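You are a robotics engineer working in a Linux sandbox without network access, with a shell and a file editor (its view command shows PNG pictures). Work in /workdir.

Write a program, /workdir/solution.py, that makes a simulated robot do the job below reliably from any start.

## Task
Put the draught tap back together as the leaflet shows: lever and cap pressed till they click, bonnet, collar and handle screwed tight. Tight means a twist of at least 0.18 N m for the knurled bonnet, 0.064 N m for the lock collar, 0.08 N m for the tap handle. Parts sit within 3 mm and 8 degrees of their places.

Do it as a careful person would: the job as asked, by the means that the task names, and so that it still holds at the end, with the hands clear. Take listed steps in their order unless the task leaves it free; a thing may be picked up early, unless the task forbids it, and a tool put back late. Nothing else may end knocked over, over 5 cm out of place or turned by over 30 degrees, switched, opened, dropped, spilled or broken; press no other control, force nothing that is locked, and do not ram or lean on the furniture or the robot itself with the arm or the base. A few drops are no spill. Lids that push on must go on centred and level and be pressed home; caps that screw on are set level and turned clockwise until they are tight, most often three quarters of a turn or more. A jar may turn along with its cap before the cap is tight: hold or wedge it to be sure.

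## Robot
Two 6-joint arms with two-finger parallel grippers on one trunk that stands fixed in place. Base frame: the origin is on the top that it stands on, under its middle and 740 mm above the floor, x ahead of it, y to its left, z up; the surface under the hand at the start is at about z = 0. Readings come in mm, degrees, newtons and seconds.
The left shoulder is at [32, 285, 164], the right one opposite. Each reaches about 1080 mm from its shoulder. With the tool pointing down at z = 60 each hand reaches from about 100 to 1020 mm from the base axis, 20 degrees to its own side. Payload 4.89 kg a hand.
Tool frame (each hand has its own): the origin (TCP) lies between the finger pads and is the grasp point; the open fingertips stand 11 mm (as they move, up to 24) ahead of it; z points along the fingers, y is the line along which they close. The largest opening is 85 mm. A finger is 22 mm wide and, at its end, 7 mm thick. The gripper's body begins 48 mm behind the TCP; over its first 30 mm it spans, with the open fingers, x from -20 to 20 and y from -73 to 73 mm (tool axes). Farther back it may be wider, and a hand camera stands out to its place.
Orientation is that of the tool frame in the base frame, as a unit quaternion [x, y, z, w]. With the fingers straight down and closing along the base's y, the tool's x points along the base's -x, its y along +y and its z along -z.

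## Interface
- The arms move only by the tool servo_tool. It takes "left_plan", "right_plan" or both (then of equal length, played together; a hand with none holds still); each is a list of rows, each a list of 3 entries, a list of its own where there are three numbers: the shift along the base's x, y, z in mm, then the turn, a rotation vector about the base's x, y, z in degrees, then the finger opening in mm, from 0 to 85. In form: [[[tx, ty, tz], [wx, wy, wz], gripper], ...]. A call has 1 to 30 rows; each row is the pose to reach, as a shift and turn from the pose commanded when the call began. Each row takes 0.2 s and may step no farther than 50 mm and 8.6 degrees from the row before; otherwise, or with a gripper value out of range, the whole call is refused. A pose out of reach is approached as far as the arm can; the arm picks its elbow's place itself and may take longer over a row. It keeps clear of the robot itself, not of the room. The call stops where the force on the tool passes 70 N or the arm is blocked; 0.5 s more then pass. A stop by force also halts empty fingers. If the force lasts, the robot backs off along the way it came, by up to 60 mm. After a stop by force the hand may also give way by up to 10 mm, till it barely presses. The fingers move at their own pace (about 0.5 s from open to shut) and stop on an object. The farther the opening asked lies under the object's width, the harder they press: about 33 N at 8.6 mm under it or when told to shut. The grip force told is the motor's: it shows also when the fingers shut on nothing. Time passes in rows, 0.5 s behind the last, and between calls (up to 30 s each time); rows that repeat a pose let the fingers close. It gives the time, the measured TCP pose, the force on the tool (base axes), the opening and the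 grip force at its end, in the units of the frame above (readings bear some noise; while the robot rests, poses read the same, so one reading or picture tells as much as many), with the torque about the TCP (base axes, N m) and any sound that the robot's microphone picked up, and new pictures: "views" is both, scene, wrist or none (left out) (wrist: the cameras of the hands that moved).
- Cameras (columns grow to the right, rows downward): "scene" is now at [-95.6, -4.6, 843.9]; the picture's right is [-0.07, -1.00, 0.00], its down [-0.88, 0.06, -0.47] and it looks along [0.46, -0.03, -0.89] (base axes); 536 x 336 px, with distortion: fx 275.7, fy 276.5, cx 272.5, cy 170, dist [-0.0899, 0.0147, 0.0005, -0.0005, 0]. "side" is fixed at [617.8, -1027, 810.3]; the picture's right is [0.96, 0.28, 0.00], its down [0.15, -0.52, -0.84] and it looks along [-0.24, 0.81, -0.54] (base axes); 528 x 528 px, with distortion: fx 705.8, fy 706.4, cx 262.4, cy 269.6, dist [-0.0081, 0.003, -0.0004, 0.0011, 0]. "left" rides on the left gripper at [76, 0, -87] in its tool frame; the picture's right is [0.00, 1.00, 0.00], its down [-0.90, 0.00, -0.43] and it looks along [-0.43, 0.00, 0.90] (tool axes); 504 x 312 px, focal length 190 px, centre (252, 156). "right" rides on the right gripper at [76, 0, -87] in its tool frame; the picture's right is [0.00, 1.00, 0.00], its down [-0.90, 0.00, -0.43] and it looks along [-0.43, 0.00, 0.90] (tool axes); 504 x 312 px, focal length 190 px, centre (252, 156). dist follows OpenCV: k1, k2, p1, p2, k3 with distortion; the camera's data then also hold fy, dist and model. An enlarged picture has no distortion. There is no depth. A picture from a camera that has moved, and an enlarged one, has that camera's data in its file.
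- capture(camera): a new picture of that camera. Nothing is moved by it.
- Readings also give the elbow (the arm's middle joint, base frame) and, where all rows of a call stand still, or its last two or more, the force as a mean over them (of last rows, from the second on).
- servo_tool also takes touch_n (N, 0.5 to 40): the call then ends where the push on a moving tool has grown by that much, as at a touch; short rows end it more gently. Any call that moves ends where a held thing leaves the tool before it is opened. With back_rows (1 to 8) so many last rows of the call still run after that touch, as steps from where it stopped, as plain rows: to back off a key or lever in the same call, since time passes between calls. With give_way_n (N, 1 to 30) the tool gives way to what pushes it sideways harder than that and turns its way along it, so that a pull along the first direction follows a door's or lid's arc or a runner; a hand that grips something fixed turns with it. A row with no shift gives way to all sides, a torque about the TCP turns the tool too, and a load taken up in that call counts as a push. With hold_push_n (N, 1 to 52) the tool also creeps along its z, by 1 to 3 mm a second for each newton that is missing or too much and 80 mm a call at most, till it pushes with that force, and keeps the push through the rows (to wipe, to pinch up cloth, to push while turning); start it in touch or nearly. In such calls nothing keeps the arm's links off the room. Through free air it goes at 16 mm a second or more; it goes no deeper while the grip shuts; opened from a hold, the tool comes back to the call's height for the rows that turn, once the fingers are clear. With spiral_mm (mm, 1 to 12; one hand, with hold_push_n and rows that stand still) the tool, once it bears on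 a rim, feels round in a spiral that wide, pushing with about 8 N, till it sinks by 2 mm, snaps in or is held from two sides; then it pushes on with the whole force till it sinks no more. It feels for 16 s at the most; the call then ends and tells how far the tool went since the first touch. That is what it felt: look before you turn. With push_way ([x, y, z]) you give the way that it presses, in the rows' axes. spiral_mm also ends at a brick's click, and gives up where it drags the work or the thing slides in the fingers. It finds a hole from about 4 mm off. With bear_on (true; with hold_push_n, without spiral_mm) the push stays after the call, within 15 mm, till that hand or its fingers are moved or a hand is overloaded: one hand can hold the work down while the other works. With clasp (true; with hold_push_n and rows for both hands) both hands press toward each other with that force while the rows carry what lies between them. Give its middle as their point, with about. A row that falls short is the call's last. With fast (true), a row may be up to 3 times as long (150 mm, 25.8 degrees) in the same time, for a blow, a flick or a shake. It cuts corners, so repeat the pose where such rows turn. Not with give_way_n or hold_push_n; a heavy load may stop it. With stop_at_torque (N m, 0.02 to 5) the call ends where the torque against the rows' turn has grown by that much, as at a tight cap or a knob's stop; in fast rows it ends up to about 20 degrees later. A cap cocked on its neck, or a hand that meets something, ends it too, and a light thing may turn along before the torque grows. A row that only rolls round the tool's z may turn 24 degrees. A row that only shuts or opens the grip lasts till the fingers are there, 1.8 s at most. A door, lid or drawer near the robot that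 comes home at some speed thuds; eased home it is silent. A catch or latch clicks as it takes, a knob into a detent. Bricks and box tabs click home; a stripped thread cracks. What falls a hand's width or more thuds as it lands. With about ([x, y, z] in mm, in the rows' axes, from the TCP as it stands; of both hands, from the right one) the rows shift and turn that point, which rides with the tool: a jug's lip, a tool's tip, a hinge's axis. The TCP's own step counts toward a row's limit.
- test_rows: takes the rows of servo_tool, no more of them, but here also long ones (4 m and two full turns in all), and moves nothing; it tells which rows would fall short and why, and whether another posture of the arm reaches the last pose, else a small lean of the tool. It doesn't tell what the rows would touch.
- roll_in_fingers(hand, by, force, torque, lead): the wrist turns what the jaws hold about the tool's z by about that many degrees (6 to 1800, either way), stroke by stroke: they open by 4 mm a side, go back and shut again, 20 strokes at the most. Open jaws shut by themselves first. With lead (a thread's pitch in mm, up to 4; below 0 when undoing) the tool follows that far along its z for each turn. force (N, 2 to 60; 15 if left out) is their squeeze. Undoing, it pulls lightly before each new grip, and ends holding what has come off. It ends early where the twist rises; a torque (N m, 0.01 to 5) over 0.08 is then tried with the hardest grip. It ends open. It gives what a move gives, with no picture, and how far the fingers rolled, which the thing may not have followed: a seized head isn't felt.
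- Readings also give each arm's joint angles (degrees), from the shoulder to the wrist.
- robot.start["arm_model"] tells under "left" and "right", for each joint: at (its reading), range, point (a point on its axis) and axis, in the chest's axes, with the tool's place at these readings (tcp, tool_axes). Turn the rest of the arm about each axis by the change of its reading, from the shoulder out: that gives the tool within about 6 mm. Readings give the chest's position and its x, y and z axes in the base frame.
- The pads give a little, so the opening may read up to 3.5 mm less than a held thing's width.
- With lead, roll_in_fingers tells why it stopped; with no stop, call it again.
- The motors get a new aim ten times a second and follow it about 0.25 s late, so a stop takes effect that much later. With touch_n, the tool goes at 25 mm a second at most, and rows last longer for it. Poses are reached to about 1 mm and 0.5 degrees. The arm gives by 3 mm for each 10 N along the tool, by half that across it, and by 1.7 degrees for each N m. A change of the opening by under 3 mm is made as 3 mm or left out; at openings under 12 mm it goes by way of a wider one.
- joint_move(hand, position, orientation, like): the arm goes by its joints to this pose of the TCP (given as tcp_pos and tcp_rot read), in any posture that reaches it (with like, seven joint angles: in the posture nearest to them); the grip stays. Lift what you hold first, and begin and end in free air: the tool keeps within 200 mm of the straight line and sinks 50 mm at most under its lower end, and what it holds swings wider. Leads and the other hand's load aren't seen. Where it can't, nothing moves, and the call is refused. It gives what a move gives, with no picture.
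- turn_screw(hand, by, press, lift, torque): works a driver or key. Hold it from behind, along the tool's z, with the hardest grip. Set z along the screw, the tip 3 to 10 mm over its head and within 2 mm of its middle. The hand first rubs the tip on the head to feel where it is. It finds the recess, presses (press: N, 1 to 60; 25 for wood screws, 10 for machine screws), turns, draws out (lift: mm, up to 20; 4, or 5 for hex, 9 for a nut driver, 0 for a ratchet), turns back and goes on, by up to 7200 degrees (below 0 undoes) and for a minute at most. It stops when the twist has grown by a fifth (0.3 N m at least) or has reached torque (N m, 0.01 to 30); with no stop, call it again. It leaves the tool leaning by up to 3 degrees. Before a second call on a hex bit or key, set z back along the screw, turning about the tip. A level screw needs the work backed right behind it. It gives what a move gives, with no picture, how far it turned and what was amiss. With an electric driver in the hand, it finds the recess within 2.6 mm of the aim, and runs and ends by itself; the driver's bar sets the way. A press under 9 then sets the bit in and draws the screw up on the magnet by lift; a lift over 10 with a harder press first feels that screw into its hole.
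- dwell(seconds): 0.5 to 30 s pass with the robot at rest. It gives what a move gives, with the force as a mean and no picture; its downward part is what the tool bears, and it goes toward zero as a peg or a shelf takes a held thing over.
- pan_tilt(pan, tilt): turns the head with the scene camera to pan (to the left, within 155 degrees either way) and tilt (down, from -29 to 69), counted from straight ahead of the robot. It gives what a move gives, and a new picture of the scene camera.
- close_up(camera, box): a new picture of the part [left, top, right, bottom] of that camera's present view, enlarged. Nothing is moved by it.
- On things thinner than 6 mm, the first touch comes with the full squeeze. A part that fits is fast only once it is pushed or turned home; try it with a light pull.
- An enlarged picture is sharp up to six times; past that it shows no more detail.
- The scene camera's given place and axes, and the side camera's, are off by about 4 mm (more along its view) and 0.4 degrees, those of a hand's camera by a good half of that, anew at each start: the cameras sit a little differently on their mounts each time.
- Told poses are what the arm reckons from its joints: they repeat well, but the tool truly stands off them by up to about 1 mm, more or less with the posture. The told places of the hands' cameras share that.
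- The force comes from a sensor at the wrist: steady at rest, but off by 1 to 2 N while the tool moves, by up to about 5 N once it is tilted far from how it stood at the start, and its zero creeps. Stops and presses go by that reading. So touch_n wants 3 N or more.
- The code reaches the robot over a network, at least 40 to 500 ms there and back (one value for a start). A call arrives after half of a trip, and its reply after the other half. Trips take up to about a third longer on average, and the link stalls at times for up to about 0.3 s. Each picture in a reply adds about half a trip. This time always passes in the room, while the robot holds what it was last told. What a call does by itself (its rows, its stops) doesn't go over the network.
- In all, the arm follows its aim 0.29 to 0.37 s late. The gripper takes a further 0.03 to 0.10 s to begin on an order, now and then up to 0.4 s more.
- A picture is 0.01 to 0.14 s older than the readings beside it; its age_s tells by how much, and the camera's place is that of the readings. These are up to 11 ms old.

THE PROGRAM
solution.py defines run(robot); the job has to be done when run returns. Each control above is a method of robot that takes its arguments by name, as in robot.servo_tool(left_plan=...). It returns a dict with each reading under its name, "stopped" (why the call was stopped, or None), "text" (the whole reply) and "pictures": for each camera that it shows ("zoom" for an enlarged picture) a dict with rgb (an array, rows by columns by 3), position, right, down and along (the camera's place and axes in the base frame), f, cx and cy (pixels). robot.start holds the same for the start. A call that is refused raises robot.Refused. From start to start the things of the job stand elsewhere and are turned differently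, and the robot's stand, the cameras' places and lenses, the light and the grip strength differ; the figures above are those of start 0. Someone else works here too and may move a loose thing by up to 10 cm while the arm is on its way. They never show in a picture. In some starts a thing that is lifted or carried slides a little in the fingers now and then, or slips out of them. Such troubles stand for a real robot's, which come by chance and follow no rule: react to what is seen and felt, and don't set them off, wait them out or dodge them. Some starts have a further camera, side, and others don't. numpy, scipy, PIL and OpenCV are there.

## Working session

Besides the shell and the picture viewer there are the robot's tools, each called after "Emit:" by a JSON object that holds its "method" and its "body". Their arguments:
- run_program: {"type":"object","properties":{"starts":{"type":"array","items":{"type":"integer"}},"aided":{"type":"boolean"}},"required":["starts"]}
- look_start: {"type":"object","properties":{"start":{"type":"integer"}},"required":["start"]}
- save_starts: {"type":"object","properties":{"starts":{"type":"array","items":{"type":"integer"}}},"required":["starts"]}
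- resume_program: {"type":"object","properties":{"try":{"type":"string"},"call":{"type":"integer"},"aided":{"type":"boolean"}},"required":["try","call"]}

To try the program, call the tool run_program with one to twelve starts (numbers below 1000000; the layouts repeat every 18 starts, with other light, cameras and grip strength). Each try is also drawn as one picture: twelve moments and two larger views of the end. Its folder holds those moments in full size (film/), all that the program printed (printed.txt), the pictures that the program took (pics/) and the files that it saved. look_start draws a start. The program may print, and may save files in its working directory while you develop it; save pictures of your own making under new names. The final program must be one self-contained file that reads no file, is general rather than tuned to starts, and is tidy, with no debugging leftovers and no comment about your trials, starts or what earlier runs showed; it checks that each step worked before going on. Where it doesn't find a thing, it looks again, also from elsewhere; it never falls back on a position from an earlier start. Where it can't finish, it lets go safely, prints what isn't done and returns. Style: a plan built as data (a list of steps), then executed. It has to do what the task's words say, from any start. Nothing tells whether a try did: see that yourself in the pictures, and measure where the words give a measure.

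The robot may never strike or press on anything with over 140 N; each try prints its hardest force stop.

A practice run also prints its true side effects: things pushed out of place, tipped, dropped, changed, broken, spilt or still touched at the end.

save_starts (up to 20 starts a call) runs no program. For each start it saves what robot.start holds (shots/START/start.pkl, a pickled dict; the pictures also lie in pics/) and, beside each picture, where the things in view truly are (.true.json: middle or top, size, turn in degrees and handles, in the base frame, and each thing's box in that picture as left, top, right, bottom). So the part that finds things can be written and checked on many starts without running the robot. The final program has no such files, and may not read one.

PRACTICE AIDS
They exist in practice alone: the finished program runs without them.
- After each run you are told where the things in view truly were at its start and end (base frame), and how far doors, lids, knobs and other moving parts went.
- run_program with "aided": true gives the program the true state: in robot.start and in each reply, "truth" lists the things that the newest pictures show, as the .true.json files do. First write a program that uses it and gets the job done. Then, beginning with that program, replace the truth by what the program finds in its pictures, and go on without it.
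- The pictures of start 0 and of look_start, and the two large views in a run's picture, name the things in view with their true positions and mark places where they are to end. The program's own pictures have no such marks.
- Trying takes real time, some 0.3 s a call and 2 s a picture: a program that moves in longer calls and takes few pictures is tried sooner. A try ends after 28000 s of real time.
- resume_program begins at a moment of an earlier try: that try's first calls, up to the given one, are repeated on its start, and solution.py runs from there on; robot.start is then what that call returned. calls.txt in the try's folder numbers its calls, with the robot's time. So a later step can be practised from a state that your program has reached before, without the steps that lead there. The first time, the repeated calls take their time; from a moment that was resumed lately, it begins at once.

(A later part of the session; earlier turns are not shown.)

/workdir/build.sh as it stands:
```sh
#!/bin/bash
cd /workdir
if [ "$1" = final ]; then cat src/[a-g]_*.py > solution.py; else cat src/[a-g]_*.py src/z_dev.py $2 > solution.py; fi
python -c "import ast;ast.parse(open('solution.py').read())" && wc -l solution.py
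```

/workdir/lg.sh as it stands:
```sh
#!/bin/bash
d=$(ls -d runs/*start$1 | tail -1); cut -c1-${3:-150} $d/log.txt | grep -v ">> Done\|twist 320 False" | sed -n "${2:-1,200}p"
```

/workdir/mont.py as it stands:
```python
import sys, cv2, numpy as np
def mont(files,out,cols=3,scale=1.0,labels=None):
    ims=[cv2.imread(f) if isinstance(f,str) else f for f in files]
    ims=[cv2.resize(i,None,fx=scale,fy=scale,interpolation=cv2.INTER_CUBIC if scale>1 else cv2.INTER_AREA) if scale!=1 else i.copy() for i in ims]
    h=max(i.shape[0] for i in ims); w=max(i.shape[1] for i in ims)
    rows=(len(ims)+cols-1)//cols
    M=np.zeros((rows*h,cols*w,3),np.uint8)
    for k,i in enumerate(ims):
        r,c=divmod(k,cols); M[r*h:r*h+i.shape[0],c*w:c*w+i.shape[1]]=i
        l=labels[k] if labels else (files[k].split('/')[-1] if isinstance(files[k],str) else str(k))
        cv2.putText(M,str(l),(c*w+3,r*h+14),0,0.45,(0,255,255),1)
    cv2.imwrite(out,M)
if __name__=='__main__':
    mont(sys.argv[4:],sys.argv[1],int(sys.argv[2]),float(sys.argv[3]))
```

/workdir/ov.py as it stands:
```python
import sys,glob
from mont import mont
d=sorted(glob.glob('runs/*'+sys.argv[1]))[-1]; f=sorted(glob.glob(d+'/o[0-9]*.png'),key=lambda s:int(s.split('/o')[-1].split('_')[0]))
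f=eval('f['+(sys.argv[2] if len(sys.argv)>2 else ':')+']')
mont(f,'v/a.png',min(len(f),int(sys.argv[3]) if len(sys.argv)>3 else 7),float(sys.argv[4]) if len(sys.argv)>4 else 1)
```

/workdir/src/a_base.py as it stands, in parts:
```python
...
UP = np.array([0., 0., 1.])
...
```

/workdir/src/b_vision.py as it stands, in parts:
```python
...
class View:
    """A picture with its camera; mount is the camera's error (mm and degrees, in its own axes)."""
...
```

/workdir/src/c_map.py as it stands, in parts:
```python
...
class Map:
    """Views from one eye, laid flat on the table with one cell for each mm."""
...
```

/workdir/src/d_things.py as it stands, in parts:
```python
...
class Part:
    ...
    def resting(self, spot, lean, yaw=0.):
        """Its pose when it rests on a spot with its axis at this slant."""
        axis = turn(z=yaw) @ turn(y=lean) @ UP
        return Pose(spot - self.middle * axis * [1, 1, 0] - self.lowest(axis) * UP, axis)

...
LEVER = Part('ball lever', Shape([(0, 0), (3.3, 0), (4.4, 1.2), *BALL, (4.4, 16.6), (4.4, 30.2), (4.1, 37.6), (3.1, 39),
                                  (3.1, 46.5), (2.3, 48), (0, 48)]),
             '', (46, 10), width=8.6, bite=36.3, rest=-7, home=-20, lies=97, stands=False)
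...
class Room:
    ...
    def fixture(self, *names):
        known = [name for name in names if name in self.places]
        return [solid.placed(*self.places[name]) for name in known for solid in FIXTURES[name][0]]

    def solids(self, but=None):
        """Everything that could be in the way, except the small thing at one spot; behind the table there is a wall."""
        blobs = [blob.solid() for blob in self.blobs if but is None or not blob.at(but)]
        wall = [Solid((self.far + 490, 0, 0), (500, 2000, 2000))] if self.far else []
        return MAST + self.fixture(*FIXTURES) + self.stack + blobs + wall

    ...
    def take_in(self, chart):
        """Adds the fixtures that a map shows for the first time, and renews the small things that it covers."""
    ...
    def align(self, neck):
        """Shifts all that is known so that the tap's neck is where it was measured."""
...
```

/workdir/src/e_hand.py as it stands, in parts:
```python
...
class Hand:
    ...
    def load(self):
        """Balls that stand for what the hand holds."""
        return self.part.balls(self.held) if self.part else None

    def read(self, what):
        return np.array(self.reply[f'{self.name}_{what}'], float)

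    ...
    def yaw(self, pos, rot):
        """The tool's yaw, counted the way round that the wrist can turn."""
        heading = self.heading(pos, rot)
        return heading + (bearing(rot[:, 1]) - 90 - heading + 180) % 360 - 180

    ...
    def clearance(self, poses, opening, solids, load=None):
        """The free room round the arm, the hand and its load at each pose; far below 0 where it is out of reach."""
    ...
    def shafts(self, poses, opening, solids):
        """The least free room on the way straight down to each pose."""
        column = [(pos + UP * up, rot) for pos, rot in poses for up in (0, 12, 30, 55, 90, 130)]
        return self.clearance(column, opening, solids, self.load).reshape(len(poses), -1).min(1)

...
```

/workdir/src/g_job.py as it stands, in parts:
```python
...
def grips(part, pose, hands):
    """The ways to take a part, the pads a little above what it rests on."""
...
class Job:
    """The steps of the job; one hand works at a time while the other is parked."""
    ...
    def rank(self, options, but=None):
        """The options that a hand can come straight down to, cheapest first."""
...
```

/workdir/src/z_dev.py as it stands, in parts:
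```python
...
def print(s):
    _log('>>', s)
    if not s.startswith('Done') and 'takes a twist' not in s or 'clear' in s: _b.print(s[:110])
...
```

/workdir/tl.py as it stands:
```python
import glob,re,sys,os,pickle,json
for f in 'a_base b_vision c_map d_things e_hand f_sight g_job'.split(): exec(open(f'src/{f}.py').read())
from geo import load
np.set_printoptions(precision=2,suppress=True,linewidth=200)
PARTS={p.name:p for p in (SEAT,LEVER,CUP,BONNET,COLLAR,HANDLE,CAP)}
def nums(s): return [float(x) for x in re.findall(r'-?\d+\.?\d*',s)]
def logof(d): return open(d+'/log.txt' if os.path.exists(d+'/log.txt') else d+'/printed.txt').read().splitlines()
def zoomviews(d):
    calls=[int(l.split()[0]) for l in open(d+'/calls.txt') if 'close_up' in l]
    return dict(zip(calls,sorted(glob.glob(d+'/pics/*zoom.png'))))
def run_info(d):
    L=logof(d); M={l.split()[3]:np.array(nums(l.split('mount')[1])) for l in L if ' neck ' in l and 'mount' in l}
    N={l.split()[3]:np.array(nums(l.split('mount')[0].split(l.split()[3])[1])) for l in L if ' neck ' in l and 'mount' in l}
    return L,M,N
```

```bash
cd /workdir && grep -B1 -A9 "grip cost 10[5-9]" runs/056_start147/log.txt | cut -c1-170 | head -14; cat > t59.py <<'E'
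exec(open("tl.py").read())
st=pickle.load(open('shots/201/start.pkl','rb'))
class R:
    start=st
    class Refused(Exception): pass
    def test_rows(s,**k): return {'text':''}
job=Job(R()); d='runs/056_start57'; L,M,N=run_info(d); z=zoomviews(d); c=sorted(z)
job.room.take_in(Map([View(load(z[k])) for k in c[:4]])); job.room.align(N['right'])
h=job.hands['left']; part=LEVER; mid=np.array([264,142.,5]); rough=part.resting(np.r_[mid[:2],0],97,-179)
ops=job.rank(grips(part,rough,job.hands.values()),mid)
for o in ops[:8]:
    h=o.hand; col=[(o.pos+UP*u,o.rot) for u in (0,12,30,55,90)]
    print(h.name,o.cost,o.pos.round(1),'yaw %.0f'%h.yaw(o.pos,o.rot),'z',o.rot[:,2].round(2),o.gap,[ [round(float(h.clearance(col,o.gap,[s]).min()),1) for s in job.room.fixture(n)] for n in ('tap',)], round(h.shafts([(o.pos,o.rot)],o.gap,job.room.solids(mid))[0],1))
E
python t59.py
```

```text
[101 t202]      play 13 {} to [263.76 144.25  52.53] got [-0.56  0.15 -0.63] F [ 0.4  0.2 -0.3] Tz 0.01 w 57.6 gf 0.0 T [-0.02  0.05  0.01] | None
[101 t202]    grip cost 1072 room 2.4
[101 t202]    option right cost 1072 gap 57.0 [263.76 144.25  25.62] yaw -90 z [ 0.   -0.41 -0.91]
[102 t202] pin_down mid [263.76 142.85   5.18] slant 97.0 yaw -179 score 0.43
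[103 t204]      play 2 {} to [263.72 145.57  47.93] got [-0.22 -0.07  0.07] F [-0.1  0.2 -0.1] Tz 0.00 w 57.6 gf 0.0 T [ 0.   -0.02  0.  ] | None
[104 t207]      play 9 {'touch_n': 5} to [263.72 145.57  25.02] got [-0.52 -0.27  0.48] F [ 0.4  0.4 -0.1] Tz -0.01 w 57.6 gf 0.0 T [-0.04  0.03 -0.01] | None
[105 t209]      play 1 {} to [263.72 145.57  25.02] got [-0.52 -0.17  0.48] F [-0.4 -0.1  2.3] Tz -0.01 w 47.7 gf 7.8 T [-0.07  0.02 -0.01] | None
[106 t211]      play 5 {} to [263.72 145.57  50.02] got [-0.32 -0.07  0.28] F [ 0.1  0.7 -0.7] Tz -0.02 w 47.7 gf 7.5 T [-0.08  0.02 -0.02] | None
[107 t212]      play 1 {} to [263.72 145.57  50.02] got [-0.22  0.03  0.18] F [ 0.1  0.6 -1.1] Tz -0.03 w 47.7 gf 27.7 T [-0.08  0.02 -0.03] | None
[107 t212] took right yaw -89 lean 157 [ 4.74 23.81 16.86] F [ 0.1  0.6 -1.1] Tz -0.03 w 47.7 gf 27.7
[109 t218]      play 18 {} to [ 374.87 -202.96   40.68] got [-0.47 -0.14  0.82] F [ 0.1 -0.4 -0.1] Tz 0.02 w 47.7 gf 27.5 T [0.05 0.01 0.02] | None
left 1063.0 [264.  141.7  25.3] yaw -89 z [ 0.   -0.26 -0.97] 57.0 [[1.6, 9.8, 23.4, 23.4, 23.4]] 1.6
left 1063.0 [264.  141.7  25.3] yaw 91 z [ 0.   -0.26 -0.97] 57.0 [[1.6, 3.1, 11.0, 23.4, 11.0]] 1.6
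right 1063.0 [264.  141.7  25.3] yaw -89 z [ 0.   -0.26 -0.97] 57.0 [[1.6, 9.8, 21.4, 21.4, 21.4]] 1.6
right 1063.0 [264.  141.7  25.3] yaw 91 z [ 0.   -0.26 -0.97] 57.0 [[1.6, 3.1, 11.0, 21.4, 11.0]] 1.6
right 1072.0 [264.  144.7  25.8] yaw -89 z [ 0.01 -0.41 -0.91] 57.0 [[2.1, 2.1, 2.1, 2.1, 2.1]] 2.1
right 1072.0 [264.  144.7  25.8] yaw 91 z [ 0.01 -0.41 -0.91] 57.0 [[2.1, 2.1, 2.1, 2.1, 2.1]] 2.1
left 1160.6 [263.9 142.   24.6] yaw 1 z [-0.79 -0.01 -0.62] 12.6 [[1.7, 2.8, 19.0, 26.7, 26.7]] 1.7
left 1163.0 [264.  141.7  25.3] yaw -89 z [ 0.   -0.26 -0.97] 52.0 [[1.6, 9.8, 23.4, 23.4, 23.4]] 1.6
```

```bash
cd /workdir && ./build.sh dev
```

```text
1553 solution.py
```

Emit:
{"method": "run_program", "body": {"starts": [212,213,214,215,216,217,218,219,220,221,222,223]}}

```text
start 212: the program ran to its end; ended at 617 s after 338 calls; force stops 0; side effects: none; picture: runs/057_start212/film.png
truly, at the start (base frame, mm): ball seat middle [439.0, 30.0, 5.0], turned 138.0 degrees; bearing cup middle [354.0, -133.0, 5.0], turned 26.0 degrees; ball lever middle [344.0, -251.0, 16.0], turned -58.0 degrees; knurled bonnet middle [237.0, 1.0, 9.0], turned -139.0 degrees; lock collar middle [445.0, 90.0, 5.0], turned -139.0 degrees; tap handle middle [317.0, -282.0, 58.0], turned -100.0 degrees; handle cap middle [309.0, -133.0, 10.0], turned -163.0 degrees; tap leaflet middle [585.0, -9.0, 133.0], turned -92.0 degrees
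truly, at the end (base frame, mm): ball seat middle [325.0, -30.0, 103.0], turned 133.0 degrees; bearing cup middle [325.0, -30.0, 119.0], turned -6.0 degrees; ball lever middle [325.0, -30.0, 122.0], turned 147.0 degrees; knurled bonnet middle [325.0, -30.0, 118.0], turned -154.0 degrees; lock collar middle [325.0, -30.0, 134.0], turned -150.0 degrees; tap handle middle [325.0, -30.0, 186.0], turned -48.0 degrees; handle cap middle [325.0, -30.0, 236.0], turned -179.0 degrees; drying board middle [323.0, -247.0, 14.0], turned -100.0 degrees
Done: move the hands clear.

start 213: the program ran to its end; ended at 728 s after 391 calls; force stops 0; side effects: none; picture: runs/057_start213/film.png
truly, at the start (base frame, mm): ball seat middle [370.0, 54.0, 5.0], turned -28.0 degrees; bearing cup middle [243.0, 68.0, 5.0], turned -21.0 degrees; ball lever middle [222.0, 132.0, 6.0], turned -152.0 degrees; knurled bonnet middle [47.0, 97.0, 9.0], turned -170.0 degrees; lock collar middle [372.0, 167.0, 5.0], turned 63.0 degrees; tap handle middle [290.0, -250.0, 58.0], turned -82.0 degrees; handle cap middle [140.0, -44.0, 10.0], turned -99.0 degrees; tap leaflet middle [537.0, 62.0, 133.0], turned -93.0 degrees; drying board middle [286.0, -215.0, 14.0], turned -82.0 degrees
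truly, at the end (base frame, mm): ball seat middle [225.0, -30.0, 104.0], turned -28.0 degrees; bearing cup middle [225.0, -30.0, 119.0], turned -55.0 degrees; ball lever middle [225.0, -30.0, 122.0], turned 39.0 degrees; knurled bonnet middle [225.0, -30.0, 118.0], turned 164.0 degrees; lock collar middle [225.0, -30.0, 134.0], turned -4.0 degrees; tap handle middle [225.0, -30.0, 186.0], turned -21.0 degrees; handle cap middle [225.0, -30.0, 236.0], turned -96.0 degrees
bearing cup: the bearing cup is no longer as it was seen; looking again
bonnet: it slipped out of the fingers; looking for it
bonnet: the fingers met something on their way down to the bonnet; looking again
Done: move the hands clear.

start 214: the program ran to its end; ended at 687 s after 404 calls; force stops 0; side effects: none; picture: runs/057_start214/film.png
truly, at the start (base frame, mm): ball seat middle [272.0, 210.0, 5.0], turned 16.0 degrees; bearing cup middle [423.0, -155.0, 5.0], turned -108.0 degrees; ball lever middle [183.0, -1.0, 6.0], turned 39.0 degrees; knurled bonnet middle [164.0, 195.0, 9.0], turned 62.0 degrees; lock collar middle [214.0, 414.0, 5.0], turned 174.0 degrees; tap handle middle [242.0, -152.0, 58.0], turned -92.0 degrees; handle cap middle [347.0, 22.0, 10.0], turned 23.0 degrees; tap leaflet middle [535.0, 128.0, 133.0], turned -85.0 degrees; drying board middle [244.0, -117.0, 14.0], turned -92.0 degrees
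truly, at the end (base frame, mm): ball seat middle [225.0, 70.0, 103.0], turned -1.0 degrees; bearing cup middle [225.0, 70.0, 119.0], turned -107.0 degrees; ball lever middle [225.0, 70.0, 122.0], turned 111.0 degrees; knurled bonnet middle [225.0, 70.0, 118.0], turned -168.0 degrees; lock collar middle [225.0, 70.0, 134.0], turned 161.0 degrees; tap handle middle [225.0, 70.0, 186.0], turned -36.0 degrees; handle cap middle [225.0, 70.0, 236.0], turned 20.0 degrees; tap leaflet middle [535.0, 128.0, 133.0], turned -85.0 degrees
Done: move the hands clear.

start 215: the program ran to its end; ended at 667 s after 328 calls; force stops 0; side effects: none; picture: runs/057_start215/film.png
truly, at the start (base frame, mm): ball seat middle [107.0, -2.0, 5.0], turned 156.0 degrees; bearing cup middle [390.0, -151.0, 5.0], turned -157.0 degrees; ball lever middle [475.0, -319.0, 6.0], turned -118.0 degrees; knurled bonnet middle [462.0, -86.0, 9.0], turned 11.0 degrees; lock collar middle [325.0, 22.0, 5.0], turned -34.0 degrees; tap handle middle [359.0, -368.0, 58.0], turned -62.0 degrees; handle cap middle [326.0, -195.0, 10.0], turned -103.0 degrees; tap leaflet middle [635.0, -61.0, 133.0], turned -90.0 degrees
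truly, at the end (base frame, mm): ball seat middle [325.0, -80.0, 103.0], turned -174.0 degrees; bearing cup middle [325.0, -80.0, 119.0], turned -176.0 degrees; ball lever middle [325.0, -80.0, 122.0], turned -96.0 degrees; knurled bonnet middle [325.0, -80.0, 118.0], turned 132.0 degrees; lock collar middle [325.0, -80.0, 134.0], turned -45.0 degrees; tap handle middle [325.0, -80.0, 186.0], turned 86.0 degrees; handle cap middle [325.0, -80.0, 236.0], turned -99.0 degrees; drying board middle [343.0, -337.0, 14.0], turned -62.0 degrees
Done: move the hands clear.

start 216: the program ran to its end; ended at 547 s after 337 calls; force stops 0; side effects: none; picture: runs/057_start216/film.png
truly, at the start (base frame, mm): ball seat middle [161.0, 24.0, 5.0], turned -77.0 degrees; bearing cup middle [277.0, -256.0, 5.0], turned -168.0 degrees; ball lever middle [352.0, -132.0, 6.0], turned -60.0 degrees; knurled bonnet middle [400.0, 40.0, 9.0], turned -94.0 degrees; lock collar middle [475.0, 87.0, 5.0], turned -102.0 degrees; tap handle middle [525.0, -262.0, 58.0], turned -52.0 degrees; handle cap middle [157.0, -164.0, 10.0], turned -43.0 degrees; tap leaflet middle [618.0, 80.0, 133.0], turned -95.0 degrees; drying board middle [503.0, -235.0, 14.0], turned -52.0 degrees
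truly, at the end (base frame, mm): ball seat middle [325.0, -30.0, 103.0], turned -80.0 degrees; bearing cup middle [326.0, -30.0, 119.0], turned 161.0 degrees; ball lever middle [325.0, -30.0, 122.0], turned 179.0 degrees; knurled bonnet middle [325.0, -30.0, 118.0], turned -16.0 degrees; lock collar middle [325.0, -30.0, 134.0], turned -113.0 degrees; tap handle middle [325.0, -30.0, 186.0], turned 16.0 degrees; handle cap middle [325.0, -30.0, 236.0], turned -49.0 degrees; drying board middle [503.0, -235.0, 14.0], turned -52.0 degrees
ball seat: the ball seat is no longer as it was seen; looking again
Done: move the hands clear.

start 217: the program ran to its end; ended at 688 s after 372 calls; force stops 0; side effects: none; picture: runs/057_start217/film.png
truly, at the start (base frame, mm): ball seat middle [196.0, 116.0, 5.0], turned 62.0 degrees; bearing cup middle [184.0, -139.0, 5.0], turned 170.0 degrees; ball lever middle [361.0, -133.0, 16.0], turned 177.0 degrees; knurled bonnet middle [163.0, 219.0, 9.0], turned -81.0 degrees; lock collar middle [292.0, 168.0, 5.0], turned -37.0 degrees; tap handle middle [324.0, -164.0, 58.0], turned -115.0 degrees; handle cap middle [388.0, 78.0, 10.0], turned 176.0 degrees; tap leaflet middle [542.0, 116.0, 133.0], turned -90.0 degrees; drying board middle [339.0, -132.0, 14.0], turned -115.0 degrees
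truly, at the end (base frame, mm): ball seat middle [275.0, 70.0, 103.0], turned 65.0 degrees; bearing cup middle [276.0, 70.0, 119.0], turned 157.0 degrees; ball lever middle [275.0, 70.0, 122.0], turned 92.0 degrees; knurled bonnet middle [275.0, 70.0, 118.0], turned 113.0 degrees; lock collar middle [275.0, 70.0, 134.0], turned 104.0 degrees; tap handle middle [275.0, 70.0, 186.0], turned -64.0 degrees; handle cap middle [275.0, 70.0, 236.0], turned 168.0 degrees; tap leaflet middle [542.0, 116.0, 133.0], turned -90.0 degrees
Done: move the hands clear.

start 218: the program ran to its end; ended at 616 s after 352 calls; force stops 0; side effects: none; picture: runs/057_start218/film.png
truly, at the start (base frame, mm): ball seat middle [141.0, -116.0, 5.0], turned -34.0 degrees; bearing cup middle [262.0, -139.0, 5.0], turned -28.0 degrees; ball lever middle [204.0, -158.0, 6.0], turned -53.0 degrees; knurled bonnet middle [208.0, 43.0, 9.0], turned 18.0 degrees; lock collar middle [468.0, 68.0, 5.0], turned 57.0 degrees; tap handle middle [397.0, -290.0, 58.0], turned -102.0 degrees; handle cap middle [476.0, -39.0, 10.0], turned 35.0 degrees; tap leaflet middle [623.0, -149.0, 133.0], turned -87.0 degrees; drying board middle [404.0, -256.0, 14.0], turned -102.0 degrees
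truly, at the end (base frame, mm): ball seat middle [325.0, -30.0, 104.0], turned -58.0 degrees; bearing cup middle [326.0, -30.0, 119.0], turned -64.0 degrees; ball lever middle [325.0, -30.0, 122.0], turned 116.0 degrees; knurled bonnet middle [325.0, -30.0, 118.0], turned 123.0 degrees; lock collar middle [325.0, -30.0, 134.0], turned -2.0 degrees; tap handle middle [325.0, -30.0, 186.0], turned 31.0 degrees; handle cap middle [325.0, -30.0, 236.0], turned 29.0 degrees; drying board middle [404.0, -256.0, 14.0], turned -102.0 degrees; tap leaflet middle [623.0, -149.0, 133.0], turned -87.0 degrees
Done: move the hands clear.

start 219: the program ran to its end; ended at 501 s after 292 calls; force stops 0; side effects: none; picture: runs/057_start219/film.png
truly, at the start (base frame, mm): ball seat middle [179.0, 209.0, 5.0], turned 141.0 degrees; bearing cup middle [188.0, -27.0, 5.0], turned -35.0 degrees; ball lever middle [264.0, 142.0, 6.0], turned -87.0 degrees; knurled bonnet middle [-30.0, 160.0, 9.0], turned 137.0 degrees; lock collar middle [324.0, 216.0, 5.0], turned -63.0 degrees; tap handle middle [214.0, -172.0, 58.0], turned -72.0 degrees; handle cap middle [49.0, -115.0, 10.0], turned -50.0 degrees; tap leaflet middle [524.0, 142.0, 133.0], turned -94.0 degrees; drying board middle [203.0, -139.0, 14.0], turned -72.0 degrees
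truly, at the end (base frame, mm): ball seat middle [225.0, 70.0, 104.0], turned 119.0 degrees; bearing cup middle [188.0, -27.0, 5.0], turned -35.0 degrees; ball lever middle [225.0, 70.0, 128.0], turned 62.0 degrees; knurled bonnet middle [-30.0, 160.0, 9.0], turned 137.0 degrees; lock collar middle [324.0, 216.0, 5.0], turned -63.0 degrees; tap handle middle [214.0, -172.0, 58.0], turned -72.0 degrees; handle cap middle [49.0, -115.0, 10.0], turned -50.0 degrees; tap leaflet middle [524.0, 142.0, 133.0], turned -94.0 degrees
ball seat: it slipped out of the fingers; looking for it
ball lever: the ball lever did not click; trying again
Stopped: the ball lever cannot be found within reach. Not done: press in the ball lever; put on the bearing cu

start 220: the program ran to its end; ended at 620 s after 346 calls; force stops 0; side effects: none; picture: runs/057_start220/film.png
truly, at the start (base frame, mm): ball seat middle [409.0, -15.0, 5.0], turned 137.0 degrees; bearing cup middle [451.0, -60.0, 5.0], turned 111.0 degrees; ball lever middle [419.0, 155.0, 6.0], turned 123.0 degrees; knurled bonnet middle [131.0, 135.0, 9.0], turned 56.0 degrees; lock collar middle [318.0, 186.0, 5.0], turned 80.0 degrees; tap handle middle [410.0, -197.0, 58.0], turned -100.0 degrees; handle cap middle [223.0, 62.0, 10.0], turned -129.0 degrees; tap leaflet middle [609.0, 48.0, 133.0], turned -80.0 degrees; drying board middle [415.0, -162.0, 14.0], turned -100.0 degrees
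truly, at the end (base frame, mm): ball seat middle [325.0, 20.0, 103.0], turned 136.0 degrees; bearing cup middle [325.0, 20.0, 119.0], turned 87.0 degrees; ball lever middle [325.0, 20.0, 122.0], turned 8.0 degrees; knurled bonnet middle [325.0, 20.0, 118.0], turned 173.0 degrees; lock collar middle [325.0, 20.0, 134.0], turned 73.0 degrees; tap handle middle [325.0, 20.0, 186.0], turned -36.0 degrees; handle cap middle [325.0, 20.0, 236.0], turned -126.0 degrees
Done: move the hands clear.

start 221: the program ran to its end; ended at 662 s after 343 calls; force stops 0; side effects: none; picture: runs/057_start221/film.png
truly, at the start (base frame, mm): ball seat middle [342.0, -112.0, 5.0], turned 93.0 degrees; bearing cup middle [297.0, -204.0, 5.0], turned -170.0 degrees; ball lever middle [245.0, -306.0, 6.0], turned -94.0 degrees; knurled bonnet middle [422.0, 303.0, 9.0], turned 134.0 degrees; lock collar middle [339.0, 351.0, 5.0], turned 175.0 degrees; tap handle middle [438.0, -173.0, 58.0], turned -86.0 degrees; handle cap middle [181.0, -59.0, 10.0], turned -97.0 degrees; tap leaflet middle [593.0, -17.0, 133.0], turned -89.0 degrees; drying board middle [436.0, -138.0, 14.0], turned -86.0 degrees
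truly, at the end (base frame, mm): ball seat middle [325.0, 20.0, 104.0], turned 88.0 degrees; bearing cup middle [325.0, 20.0, 119.0], turned 177.0 degrees; ball lever middle [325.0, 20.0, 122.0], turned 151.0 degrees; knurled bonnet middle [325.0, 20.0, 118.0], turned -78.0 degrees; lock collar middle [325.0, 20.0, 134.0], turned 154.0 degrees; tap handle middle [325.0, 20.0, 186.0], turned -28.0 degrees; handle cap middle [325.0, 20.0, 236.0], turned -113.0 degrees
ball seat: the ball seat is no longer as it was seen; looking again
Done: move the hands clear.

start 222: the program ran to its end; ended at 676 s after 376 calls; force stops 0; side effects: none; picture: runs/057_start222/film.png
truly, at the start (base frame, mm): ball seat middle [475.0, 141.0, 5.0], turned -137.0 degrees; bearing cup middle [432.0, 96.0, 5.0], turned 75.0 degrees; ball lever middle [222.0, 24.0, 6.0], turned -26.0 degrees; knurled bonnet middle [270.0, 174.0, 9.0], turned -126.0 degrees; lock collar middle [170.0, -47.0, 5.0], turned -147.0 degrees; tap handle middle [365.0, -119.0, 58.0], turned -101.0 degrees; handle cap middle [324.0, 188.0, 10.0], turned 174.0 degrees; tap leaflet middle [630.0, -22.0, 133.0], turned -83.0 degrees; drying board middle [371.0, -85.0, 14.0], turned -101.0 degrees
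truly, at the end (base frame, mm): ball seat middle [325.0, 70.0, 103.0], turned -139.0 degrees; bearing cup middle [325.0, 70.0, 119.0], turned 41.0 degrees; ball lever middle [325.0, 70.0, 122.0], turned 86.0 degrees; knurled bonnet middle [325.0, 70.0, 118.0], turned 83.0 degrees; lock collar middle [325.0, 70.0, 134.0], turned -162.0 degrees; tap handle middle [325.0, 70.0, 186.0], turned -54.0 degrees; handle cap middle [325.0, 70.0, 236.0], turned 168.0 degrees
Done: move the hands clear.

start 223: the program ran to its end; ended at 705 s after 413 calls; force stops 0; side effects: none; picture: runs/057_start223/film.png
truly, at the start (base frame, mm): ball seat middle [390.0, 223.0, 5.0], turned 80.0 degrees; bearing cup middle [435.0, -30.0, 5.0], turned 120.0 degrees; ball lever middle [175.0, -119.0, 6.0], turned -102.0 degrees; knurled bonnet middle [188.0, 50.0, 9.0], turned 158.0 degrees; lock collar middle [482.0, -15.0, 5.0], turned 84.0 degrees; tap handle middle [416.0, -209.0, 58.0], turned -87.0 degrees; handle cap middle [304.0, -186.0, 10.0], turned 33.0 degrees; tap leaflet middle [637.0, 20.0, 133.0], turned -98.0 degrees; drying board middle [415.0, -174.0, 14.0], turned -87.0 degrees
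truly, at the end (base frame, mm): bearing cup middle [325.0, 20.0, 119.0], turned 87.0 degrees; ball lever middle [325.0, 20.0, 122.0], turned 102.0 degrees; knurled bonnet middle [325.0, 20.0, 118.0], turned -125.0 degrees; lock collar middle [325.0, 20.0, 134.0], turned 41.0 degrees; tap handle middle [325.0, 20.0, 186.0], turned -28.0 degrees; handle cap middle [325.0, 20.0, 236.0], turned 32.0 degrees
Done: move the hands clear.
```

```bash
cd /workdir && ./lg.sh 219 4,60 200; ls runs/057_start219/ | tr '\n' ' '
```

```text
[61 t109] pick_out ball seat [175.73 207.12  -1.  ] 28 mid [178.23 209.     7.07] slant 0.7 yaw -161 score 0.68
[63 t114]    grip cost 1032 room 15.6
[64 t114] pin_down mid [178.73 208.96   4.11] slant 0.0 yaw -123 score 0.50
[68 t121] took left yaw 60 lean -15 [ 6.56  0.   26.19] F [-0.8  0.3 -1.5] Tz -0.02 w 17.2 gf 20.7
[70 t124]    ! servo_tool stopped in row 5 (left hand): the held thing left the tool; the commanded pose is now the measured one | stopped in row 5 (left hand): the held thing left the tool; the comma
[70 t124] >> ball seat: it slipped out of the fingers; looking for it
[73 t128] pick_out ball seat [173.  169.9  -1. ] 28 None
[76 t133] scan [173.  169.9   0. ] 7
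[79 t137] pick_out ball seat [224.58 180.31  -1.  ] 28 mid [224.66 179.41   7.19] slant 0.2 yaw -67 score 0.69
[81 t142]    grip cost 17 room 12.8
[82 t142] pin_down mid [225.57 180.18   4.11] slant 0.0 yaw -141 score 0.49
[86 t150] took left yaw 45 lean 0 [ 0.01  0.   28.19] F [ 0.1 -0.3  0.2] Tz -0.01 w 16.7 gf 21.3
[89 t152] in_fingers shift [-0.   0.   0.3] lean 0.0 score 0.45
[90 t156]   push 4 False h -1.29  F [ 0.6 -0.3  0.7] Tz -0.01 w 16.7 gf 20.6
[91 t159]   push 3.5 True h -4.29  F [ 0.4 -0.6  1.4] Tz -0.01 w 16.7 gf 20.4
[91 t159] set on -4.29 (rest -4.0) off [ 0.13 -0.04] F [ 0.4 -0.6  1.4] Tz -0.01 w 16.7 gf 20.4
[96 t166] on_tap seat -20 None
[99 t169] pick_out ball lever [266.69 141.52  -1.  ] 28 mid [263.26 141.44   5.79] slant 96.9 yaw -180 score 0.40
[99 t169] pick_out bonnet [263.26 141.44  -0.22] 8 None
[99 t169] pick_out cap [263.26 141.44  -0.22] 8 None
[101 t176]    grip cost 1063 room 2.3
[102 t176] pin_down mid [263.61 140.57   4.38] slant 97.0 yaw 180 score 0.27
[107 t186] took left yaw 90 lean -166 [ -5.2  -23.83  18.11] F [ 1.3 -0.8  0.6] Tz -0.06 w 47.5 gf 19.0
[112 t198] put down [374.7 279.9  55.2]
[116 t205] pick_out ball lever [380.64 279.8   -1.  ] 28 mid [372.89 279.94   5.89] slant 96.7 yaw 80 score 0.40
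[116 t205] pick_out bonnet [372.89 279.94  -0.17] 8 None
[116 t205] pick_out cap [372.89 279.94  -0.17] 8 None
[118 t215]    grip cost 61 room 18.7
[119 t215] pin_down mid [373.08 280.3    4.39] slant 97.0 yaw 80 score 0.44
[123 t224] took left yaw 80 lean -45 [16.42  0.   48.12] F [ 2.8 -3.1  3.5] Tz -0.42 w 8.4 gf 21.1
[126 t228] in_fingers shift [0.23 0.   0.23] lean 0.0 score 0.43
[127 t233]   push 4 False h -4.37  F [-2.1  0.6 -0.4] Tz -0.21 w 8.4 gf 20.8
[128 t236]   push 3.5 True h -8.29  F [-2.5  0.8  0.3] Tz -0.25 w 8.4 gf 20.9
[128 t236] set on -8.29 (rest -7.0) off [ 0.25 -0.7 ] F [-2.5  0.8  0.3] Tz -0.25 w 8.4 gf 20.9
[129 t238]   push 25 False h -23.04  F [-3.8  0.3 11.9] Tz -0.28 w 8.4 gf 20.5
[134 t250]   toppress True tip 30.9  F [-0.8  1.5  3.7] Tz -0.01 w 0.0 gf 11.2
[136 t253] >> ball lever: the ball lever did not click; trying again
[139 t255] on_tap None true None score 0.38 off [ 0.13 -0.  ] slant 0.1
[142 t261] pick_out ball lever [380.64 279.8   -1.  ] 28 None
[145 t266] scan [380.64 279.8    4.31] 5
[151 t279] pick_out ball lever [ 204.43 -141.04    9.  ] 62 None
[154 t285] scan [334.43  68.96   0.  ] 5
[157 t289] pick_out ball lever [247.93  68.96   7.  ] 62 None
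[164 t298] survey {'leaflet': (array([434.43, 150.96]), np.float64(-4.0)), 'tap': (array([224.43,  68.96]), np.float64(0.0)), 'board': (array([ 204.43, -141.04]), np.float64(109.0))} 6
[168 t307] pick_out ball lever [337.21  76.67  -1.  ] 28 None
[171 t312] scan [337.21  76.67   9.  ] 5
[174 t317] scan [170. 290.   0.] 5
[179 t327] scan [ 170. -290.    0.] 5
[182 t331] scan [120.   0.   0.] 5
[188 t344] scan [ 20. 150.   0.] 7
[192 t352]    ! test_rows right hand would fall short: row 11, 12, 13, 14 (row 11: the arm would meet the robot's body; short by 25.0 mm and 8.0 degrees; another posture of the arm reaches the last po
[193 t352]    ! test_rows right hand would fall short: row 11, 12, 13, 14 (row 11: the arm would meet the robot's body; short by 26.0 mm and 9.0 degrees; another posture of the arm reaches the last po
[194 t352]    ! test_rows left hand would fall short: row 11, 12, 13 (row 11: the arm would meet the robot's body; short by 46.0 mm and 5.0 degrees; no clear posture reaches the last pose from here; i
[195 t352]    ! test_rows left hand would fall short: row 11, 12, 13 (row 11: the arm would meet the robot's body; short by 37.0 mm and 4.0 degrees; no clear posture reaches the last pose from here; i
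[196 t352]    ! test_rows left hand would fall short: row 10, 11, 12, 13 (row 10: the arm would meet the robot's body; short by 17.0 mm and 1.0 degrees; no clear posture reaches the last pose from her
[197 t352]    ! test_rows left hand would fall short: row 10, 11, 12, 13 (row 10: the arm would meet the robot's body; short by 9.0 mm and 1.0 degrees; no clear posture reaches the last pose from here
[198 t352]    ! test_rows left hand would fall short: row 11, 12, 13 (row 11: the arm would meet the robot's body; short by 49.0 mm and 5.0 degrees; no clear posture reaches the last pose from here; i
calls.txt film film.png log.txt o01_pick.png o02_pin.png o03_pick.png o04_pick.png o05_pin.png o06_hold.png o07_pick.png o08_pick.png o09_pick.png o10_pin.png o11_pick.png o12_pick.png o13_pick.png o14_pin.png o15_hold.png o16_tap.png o17_pick.png o18_pick.png o19_pick.png o20_pick.png o21_pick.png o22_pick.png o23_pick.png o24_pick.png o25_pick.png pics printed.txt solution.py 
```

```bash
cd /workdir && grep -h -B2 "toppress" runs/0[3-5]*/log.txt | grep "toppress\|push 25" | cut -c1-110 | tail -50; echo; grep -h "push 25" runs/057*/log.txt | cut -c1-100; grep -n "FAIR\b.*=\|GOOD.*=" src/*.py | head -3; python ov.py 057_start219 "13:17" 4 1.5
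```

```text
[90 t126]   push 25 False h -23.41  F [-1.9 -2.7 12.1] Tz -0.13 w 8.4 gf 21.8
[95 t136]   toppress False tip 26.6 heard: snap F [-0.2 -1.5 17.9] Tz 0.01 w 0.0 gf 12.0
[116 t217]   push 25 False h -21.16  F [ 1.6  2.2 17.6] Tz 0.35 w 8.5 gf 25.5
[121 t229]   toppress False tip 26.9 heard: snap F [-0.9  1.7 17.5] Tz 0.01 w 0.0 gf 15.8
[129 t198]   push 25 False h -23.09  F [ 0.3 -1.  12.5] Tz -0.04 w 8.3 gf 25.5
[134 t209]   toppress False tip 28.8  F [-1.2 -0.4 22.2] Tz 0.00 w 0.0 gf 15.0
[139 t228]   push 25 False h -21.35  F [ 1.  -1.7 13.7] Tz -0.01 w 8.4 gf 26.6
[144 t238]   toppress True tip 32.8  F [-0.1 -1.   3.1] Tz -0.01 w 0.0 gf 19.6
[223 t339]   push 25 False h -22.14  F [ 0.4 -1.8 10.1] Tz 0.14 w 8.3 gf 24.8
[228 t350]   toppress False tip 26.9 heard: snap F [-1.9 -0.1 17.5] Tz 0.01 w 0.0 gf 14.4
[205 t330]   push 25 False h -20.65  F [-2.2 -1.6 15.1] Tz 0.02 w 8.4 gf 27.1
[210 t340]   toppress False tip 27.0 heard: snap F [-0.6 -1.3 16.1] Tz 0.00 w 0.0 gf 16.9
[238 t384]   push 25 False h -21.50  F [-2.2 -2.3 13.6] Tz -0.02 w 8.4 gf 26.6
[243 t394]   toppress False tip 27.0 heard: snap F [-1.7  0.2 16.1] Tz 0.01 w 0.0 gf 17.4
[154 t245]   push 25 False h -21.97  F [-2.  -2.2 13.4] Tz 0.21 w 8.4 gf 21.6
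[159 t255]   toppress False tip 27.2 heard: snap F [-0.7 -1.2 17.2] Tz 0.00 w 0.0 gf 11.8
[107 t167]   push 25 False h -22.23  F [ 0.8 -1.9 13.4] Tz -0.07 w 8.4 gf 20.7
[112 t178]   toppress False tip 27.1 heard: snap F [-0.3 -1.8 17.5] Tz 0.03 w 0.0 gf 11.4
[115 t182]   push 25 False h -21.90  F [ 1.6 -1.6 11.7] Tz 0.00 w 8.4 gf 23.7
[120 t193]   toppress False tip 26.6 heard: snap F [-0.6 -1.3 16.5] Tz 0.02 w 0.0 gf 14.2
[116 t220]   push 25 False h -25.05  F [-1.8 -3.6  6.8] Tz 0.14 w 8.5 gf 10.9
[121 t232]   toppress False tip 27.0 heard: snap F [-0.6 -0.5 15.1] Tz 0.01 w 0.0 gf 20.4
[95 t166]   push 25 False h -22.22  F [ 1.4 -1.8 11.7] Tz 0.20 w 8.4 gf 22.9
[100 t177]   toppress False tip 27.3 heard: snap F [-0.3  1.  18.7] Tz 0.00 w 0.0 gf 13.1
[130 t196]   push 25 False h -21.77  F [-1.1 -1.1 13.3] Tz 0.07 w 8.4 gf 21.5
[135 t206]   toppress False tip 27.0 heard: snap F [-0.7 -2.6 17. ] Tz 0.00 w 0.0 gf 12.2
[132 t219]   toppress False tip 27.1 heard: snap F [ 0.1  0.2 18.5] Tz 0.00 w 0.0 gf 14.1
[131 t218]   toppress False tip 26.7 heard: snap F [-1.2  1.1 16.3] Tz 0.02 w 0.0 gf 13.7
[129 t238]   push 25 False h -23.04  F [-3.8  0.3 11.9] Tz -0.28 w 8.4 gf 20.5
[134 t250]   toppress True tip 30.9  F [-0.8  1.5  3.7] Tz -0.01 w 0.0 gf 11.2

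[106 t175]   push 25 False h -21.41 heard: snap F [ 0.  -3.7 15.4] Tz 0.09 w 8.4 gf 43.7
[329 t603]   push 25 False h 106.26 heard: snap F [-1.2 -2.6 12.9] Tz 0.02 w 23.6 gf 43.6
[111 t187]   push 25 False h -20.48 heard: snap F [-0.9  2.  15.6] Tz 0.05 w 8.3 gf 32.8
[383 t716]   push 25 False h 107.12 heard: snap F [-2.9 -3.2 17.1] Tz 0.01 w 24.0 gf 32.8
[95 t147]   push 25 False h -21.08 heard: snap F [ 2.2 -0.2 14.8] Tz 0.10 w 8.4 gf 30.5
[396 t677]   push 25 False h 108.05 heard: snap F [-2.2 -3.  16.9] Tz 0.02 w 23.4 gf 30.4
[110 t208]   push 25 False h -21.04 heard: snap F [-3.5 -0.4 19.4] Tz 0.02 w 8.4 gf 38.1
[319 t650]   push 25 False h 107.76 heard: snap F [-2.2 -2.  18.4] Tz 0.00 w 23.6 gf 37.8
[103 t143]   push 25 False h -20.98 heard: snap F [ 0.4 -2.4 14.2] Tz 0.05 w 8.4 gf 32.4
[328 t534]   push 25 False h 106.85 heard: snap F [-2.2 -2.5 15.3] Tz 0.03 w 24.0 gf 32.8
[113 t193]   push 25 False h -21.29 heard: snap F [ 0.3 -0.8 18.8] Tz -0.12 w 8.4 gf 37.3
[364 t676]   push 25 False h 106.61 heard: snap F [-1.1 -3.8 12.9] Tz 0.02 w 23.6 gf 37.5
[108 t179]   push 25 False h -21.35 heard: snap F [ 1.   0.6 13.8] Tz -0.30 w 8.4 gf 28.1
[343 t603]   push 25 False h 107.53 heard: snap F [-3.1 -0.3 15. ] Tz -0.02 w 23.9 gf 27.6
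[129 t238]   push 25 False h -23.04  F [-3.8  0.3 11.9] Tz -0.28 w 8.4 gf 20.5
[113 t190]   push 25 False h -20.95 heard: snap F [-2.6  2.4 16.9] Tz 0.07 w 8.3 gf 33.7
[338 t610]   push 25 False h 107.78 heard: snap F [ 1.9  3.4 15.4] Tz 0.02 w 23.7 gf 34.0
[104 t178]   push 25 False h -20.92 heard: snap F [ 1.7  1.8 12.4] Tz -0.32 w 8.4 gf 26.6
[334 t646]   push 25 False h 106.75 heard: snap F [-2.9 -2.2 15.5] Tz 0.05 w 23.6 gf 27.0
[113 t186]   push 25 False h -21.82 heard: snap F [-3. -1. 14.] Tz 0.00 w 8.4 gf 23.9
[368 t665]   push 25 False h 107.45 heard: snap F [-3.5  3.8 14.9] Tz 0.01 w 23.6 gf 23.9
[116 t193]   push 25 False h -23.26 heard: snap F [ 3.1 -0.4  7.9] Tz -0.20 w 8.3 gf 22.7
[404 t691]   push 25 False h 107.06 heard: snap F [-1.3 -2.1 14.4] Tz 0.00 w 23.9 gf 22.7
src/b_vision.py:3:FAIR, GOOD = .22, .42   # how well a shape's edges must fit a picture
```

View /workdir/v/a.png

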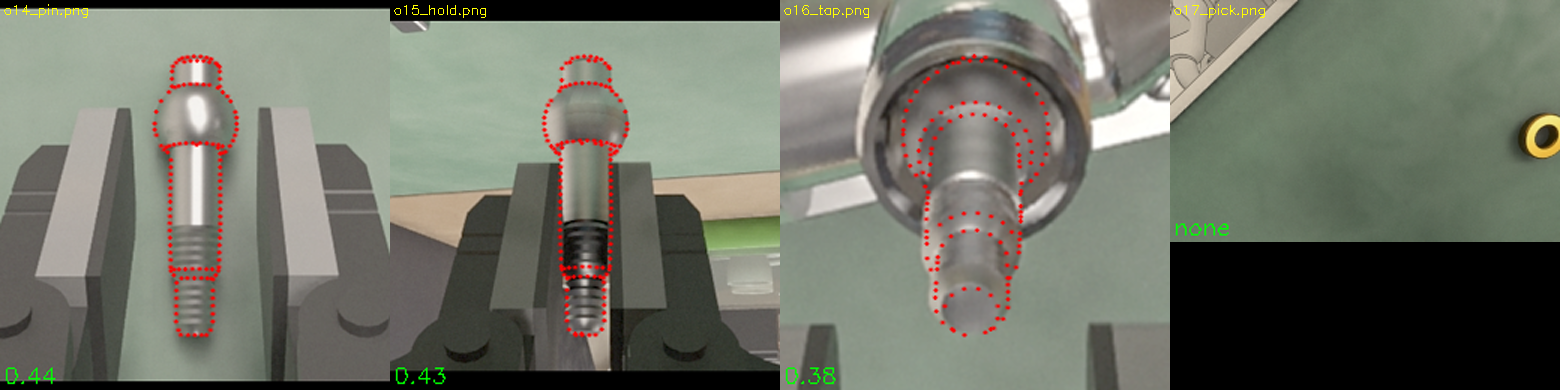

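```bash
cd /workdir && for f in $(grep -l "toppress False tip 28.8\|toppress True tip 32.8" runs/*/log.txt); do echo == $f; grep -B3 -A12 "toppress False tip 28.8\|toppress True tip 32.8" $f | cut -c1-150; done; grep -h "on_tap " runs/04[4-9]*/log.txt runs/05*/log.txt | grep -v seat | sed 's/.*on_tap \([^ ]*\) .*score \([0-9.]*\).*/\1 \2/' | awk '$1=="None"{print "none", $2} $1!="None"{a[int($2*20)/20]++} END{for(k in a) print k, a[k]}' | sort | tr '\n' ';'
```

```text
== runs/039_start54/log.txt
[128 t196]   push 3.5 True h -7.68  F [ 0.1 -0.6  0.8] Tz 0.06 w 8.3 gf 24.5
[128 t196] set on -7.68 (rest -7.0) off [ 0.18 -0.32] F [ 0.1 -0.6  0.8] Tz 0.06 w 8.3 gf 24.5
[129 t198]   push 25 False h -23.09  F [ 0.3 -1.  12.5] Tz -0.04 w 8.3 gf 25.5
[134 t209]   toppress False tip 28.8  F [-1.2 -0.4 22.2] Tz 0.00 w 0.0 gf 15.0
[136 t211] >> ball lever: the ball lever did not click; trying again
[139 t213] on_tap None true (array([325., -30., 125.]), 1, 145.0) score 0.40 off [-0.07 -0.2 ] slant 0.2
[142 t216] pick_out ball lever [179.85 -40.02   0.3 ] 28 None
[148 t229] pick_out ball lever [-50.8   63.02   0.3 ] 28 None
[149 t229]    ! test_rows left hand would fall short: row 2, 3, 4, 5 (row 2: the arm would meet the robot's body; short by 4.0 mm and 0.0 degrees; no 
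[150 t229]    ! test_rows left hand would fall short: row 3, 4, 5 (row 3: the arm would meet the robot's body; short by 22.0 mm and 0.0 degrees; no cl
[151 t229]    ! test_rows left hand would fall short: row 2, 3, 4 (row 2: the arm would meet the robot's body; short by 12.0 mm and 0.0 degrees; no cl
[152 t229]    ! test_rows left hand would fall short: row 2, 3, 4 (row 2: the arm would meet the robot's body; short by 9.0 mm and 0.0 degrees; no cle
[153 t229]    ! test_rows left hand would fall short: row 4, 5, 6 (row 4: the arm would meet the robot's body; short by 13.0 mm and 8.0 degrees; no cl
[154 t229]    ! test_rows left hand would fall short: row 4, 5, 6 (row 4: the arm would meet the robot's body; short by 10.0 mm and 5.0 degrees; no cl
[157 t234] scan [-50.8   63.02   9.  ] 6
[158 t234]    ! test_rows left hand would fall short: row 2, 3, 4, 5, 6, 7, 8, 9, 10 (row 2: the arm would meet the robot's body; short by 18.0 mm and
== runs/039_start61/log.txt
[138 t226]   push 3.5 True h -12.26  F [ 0.4 -0.2  0.9] Tz 0.02 w 8.4 gf 26.6
[138 t226] set on -12.26 (rest -7.0) off [0.15 0.33] F [ 0.4 -0.2  0.9] Tz 0.02 w 8.4 gf 26.6
[139 t228]   push 25 False h -21.35  F [ 1.  -1.7 13.7] Tz -0.01 w 8.4 gf 26.6
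[144 t238]   toppress True tip 32.8  F [-0.1 -1.   3.1] Tz -0.01 w 0.0 gf 19.6
[146 t241] >> ball lever: the ball lever did not click; trying again
[149 t243] on_tap None true (array([329.,  18., 129.]), 13, 143.0) score 0.31 off [ 0.   -0.11] slant 0.2
[152 t247] pick_out ball lever [140.4 -80.2  -1.3] 28 None
[155 t250] scan [140.4  -80.2    5.15] 5
[158 t254] pick_out ball lever [ 416.48 -176.04    8.7 ] 62 None
[161 t258] scan [434.48  19.96   0.  ] 5
[164 t261] pick_out ball lever [347.98  19.96   6.7 ] 62 None
[172 t269] survey {'leaflet': (array([548.48,  31.96]), np.float64(-9.0)), 'tap': (array([324.48,  19.96]), np.float64(0.0)), 'board': (array([ 416.48
[175 t274] scan [170. 290.   0.] 6
[178 t279] pick_out ball lever [190.86  51.64  -1.3 ] 28 None
[181 t283] scan [190.86  51.64   9.  ] 6
[186 t291] scan [ 170. -290.    0.] 6
0.25 5;0.3 14;0.35 9;0.4 30;0.45 69;0.5 82;0.55 56;0.6 46;0.65 22;0.7 3;none 0.25;none 0.27;none 0.30;none 0.36;none 0.38;
```

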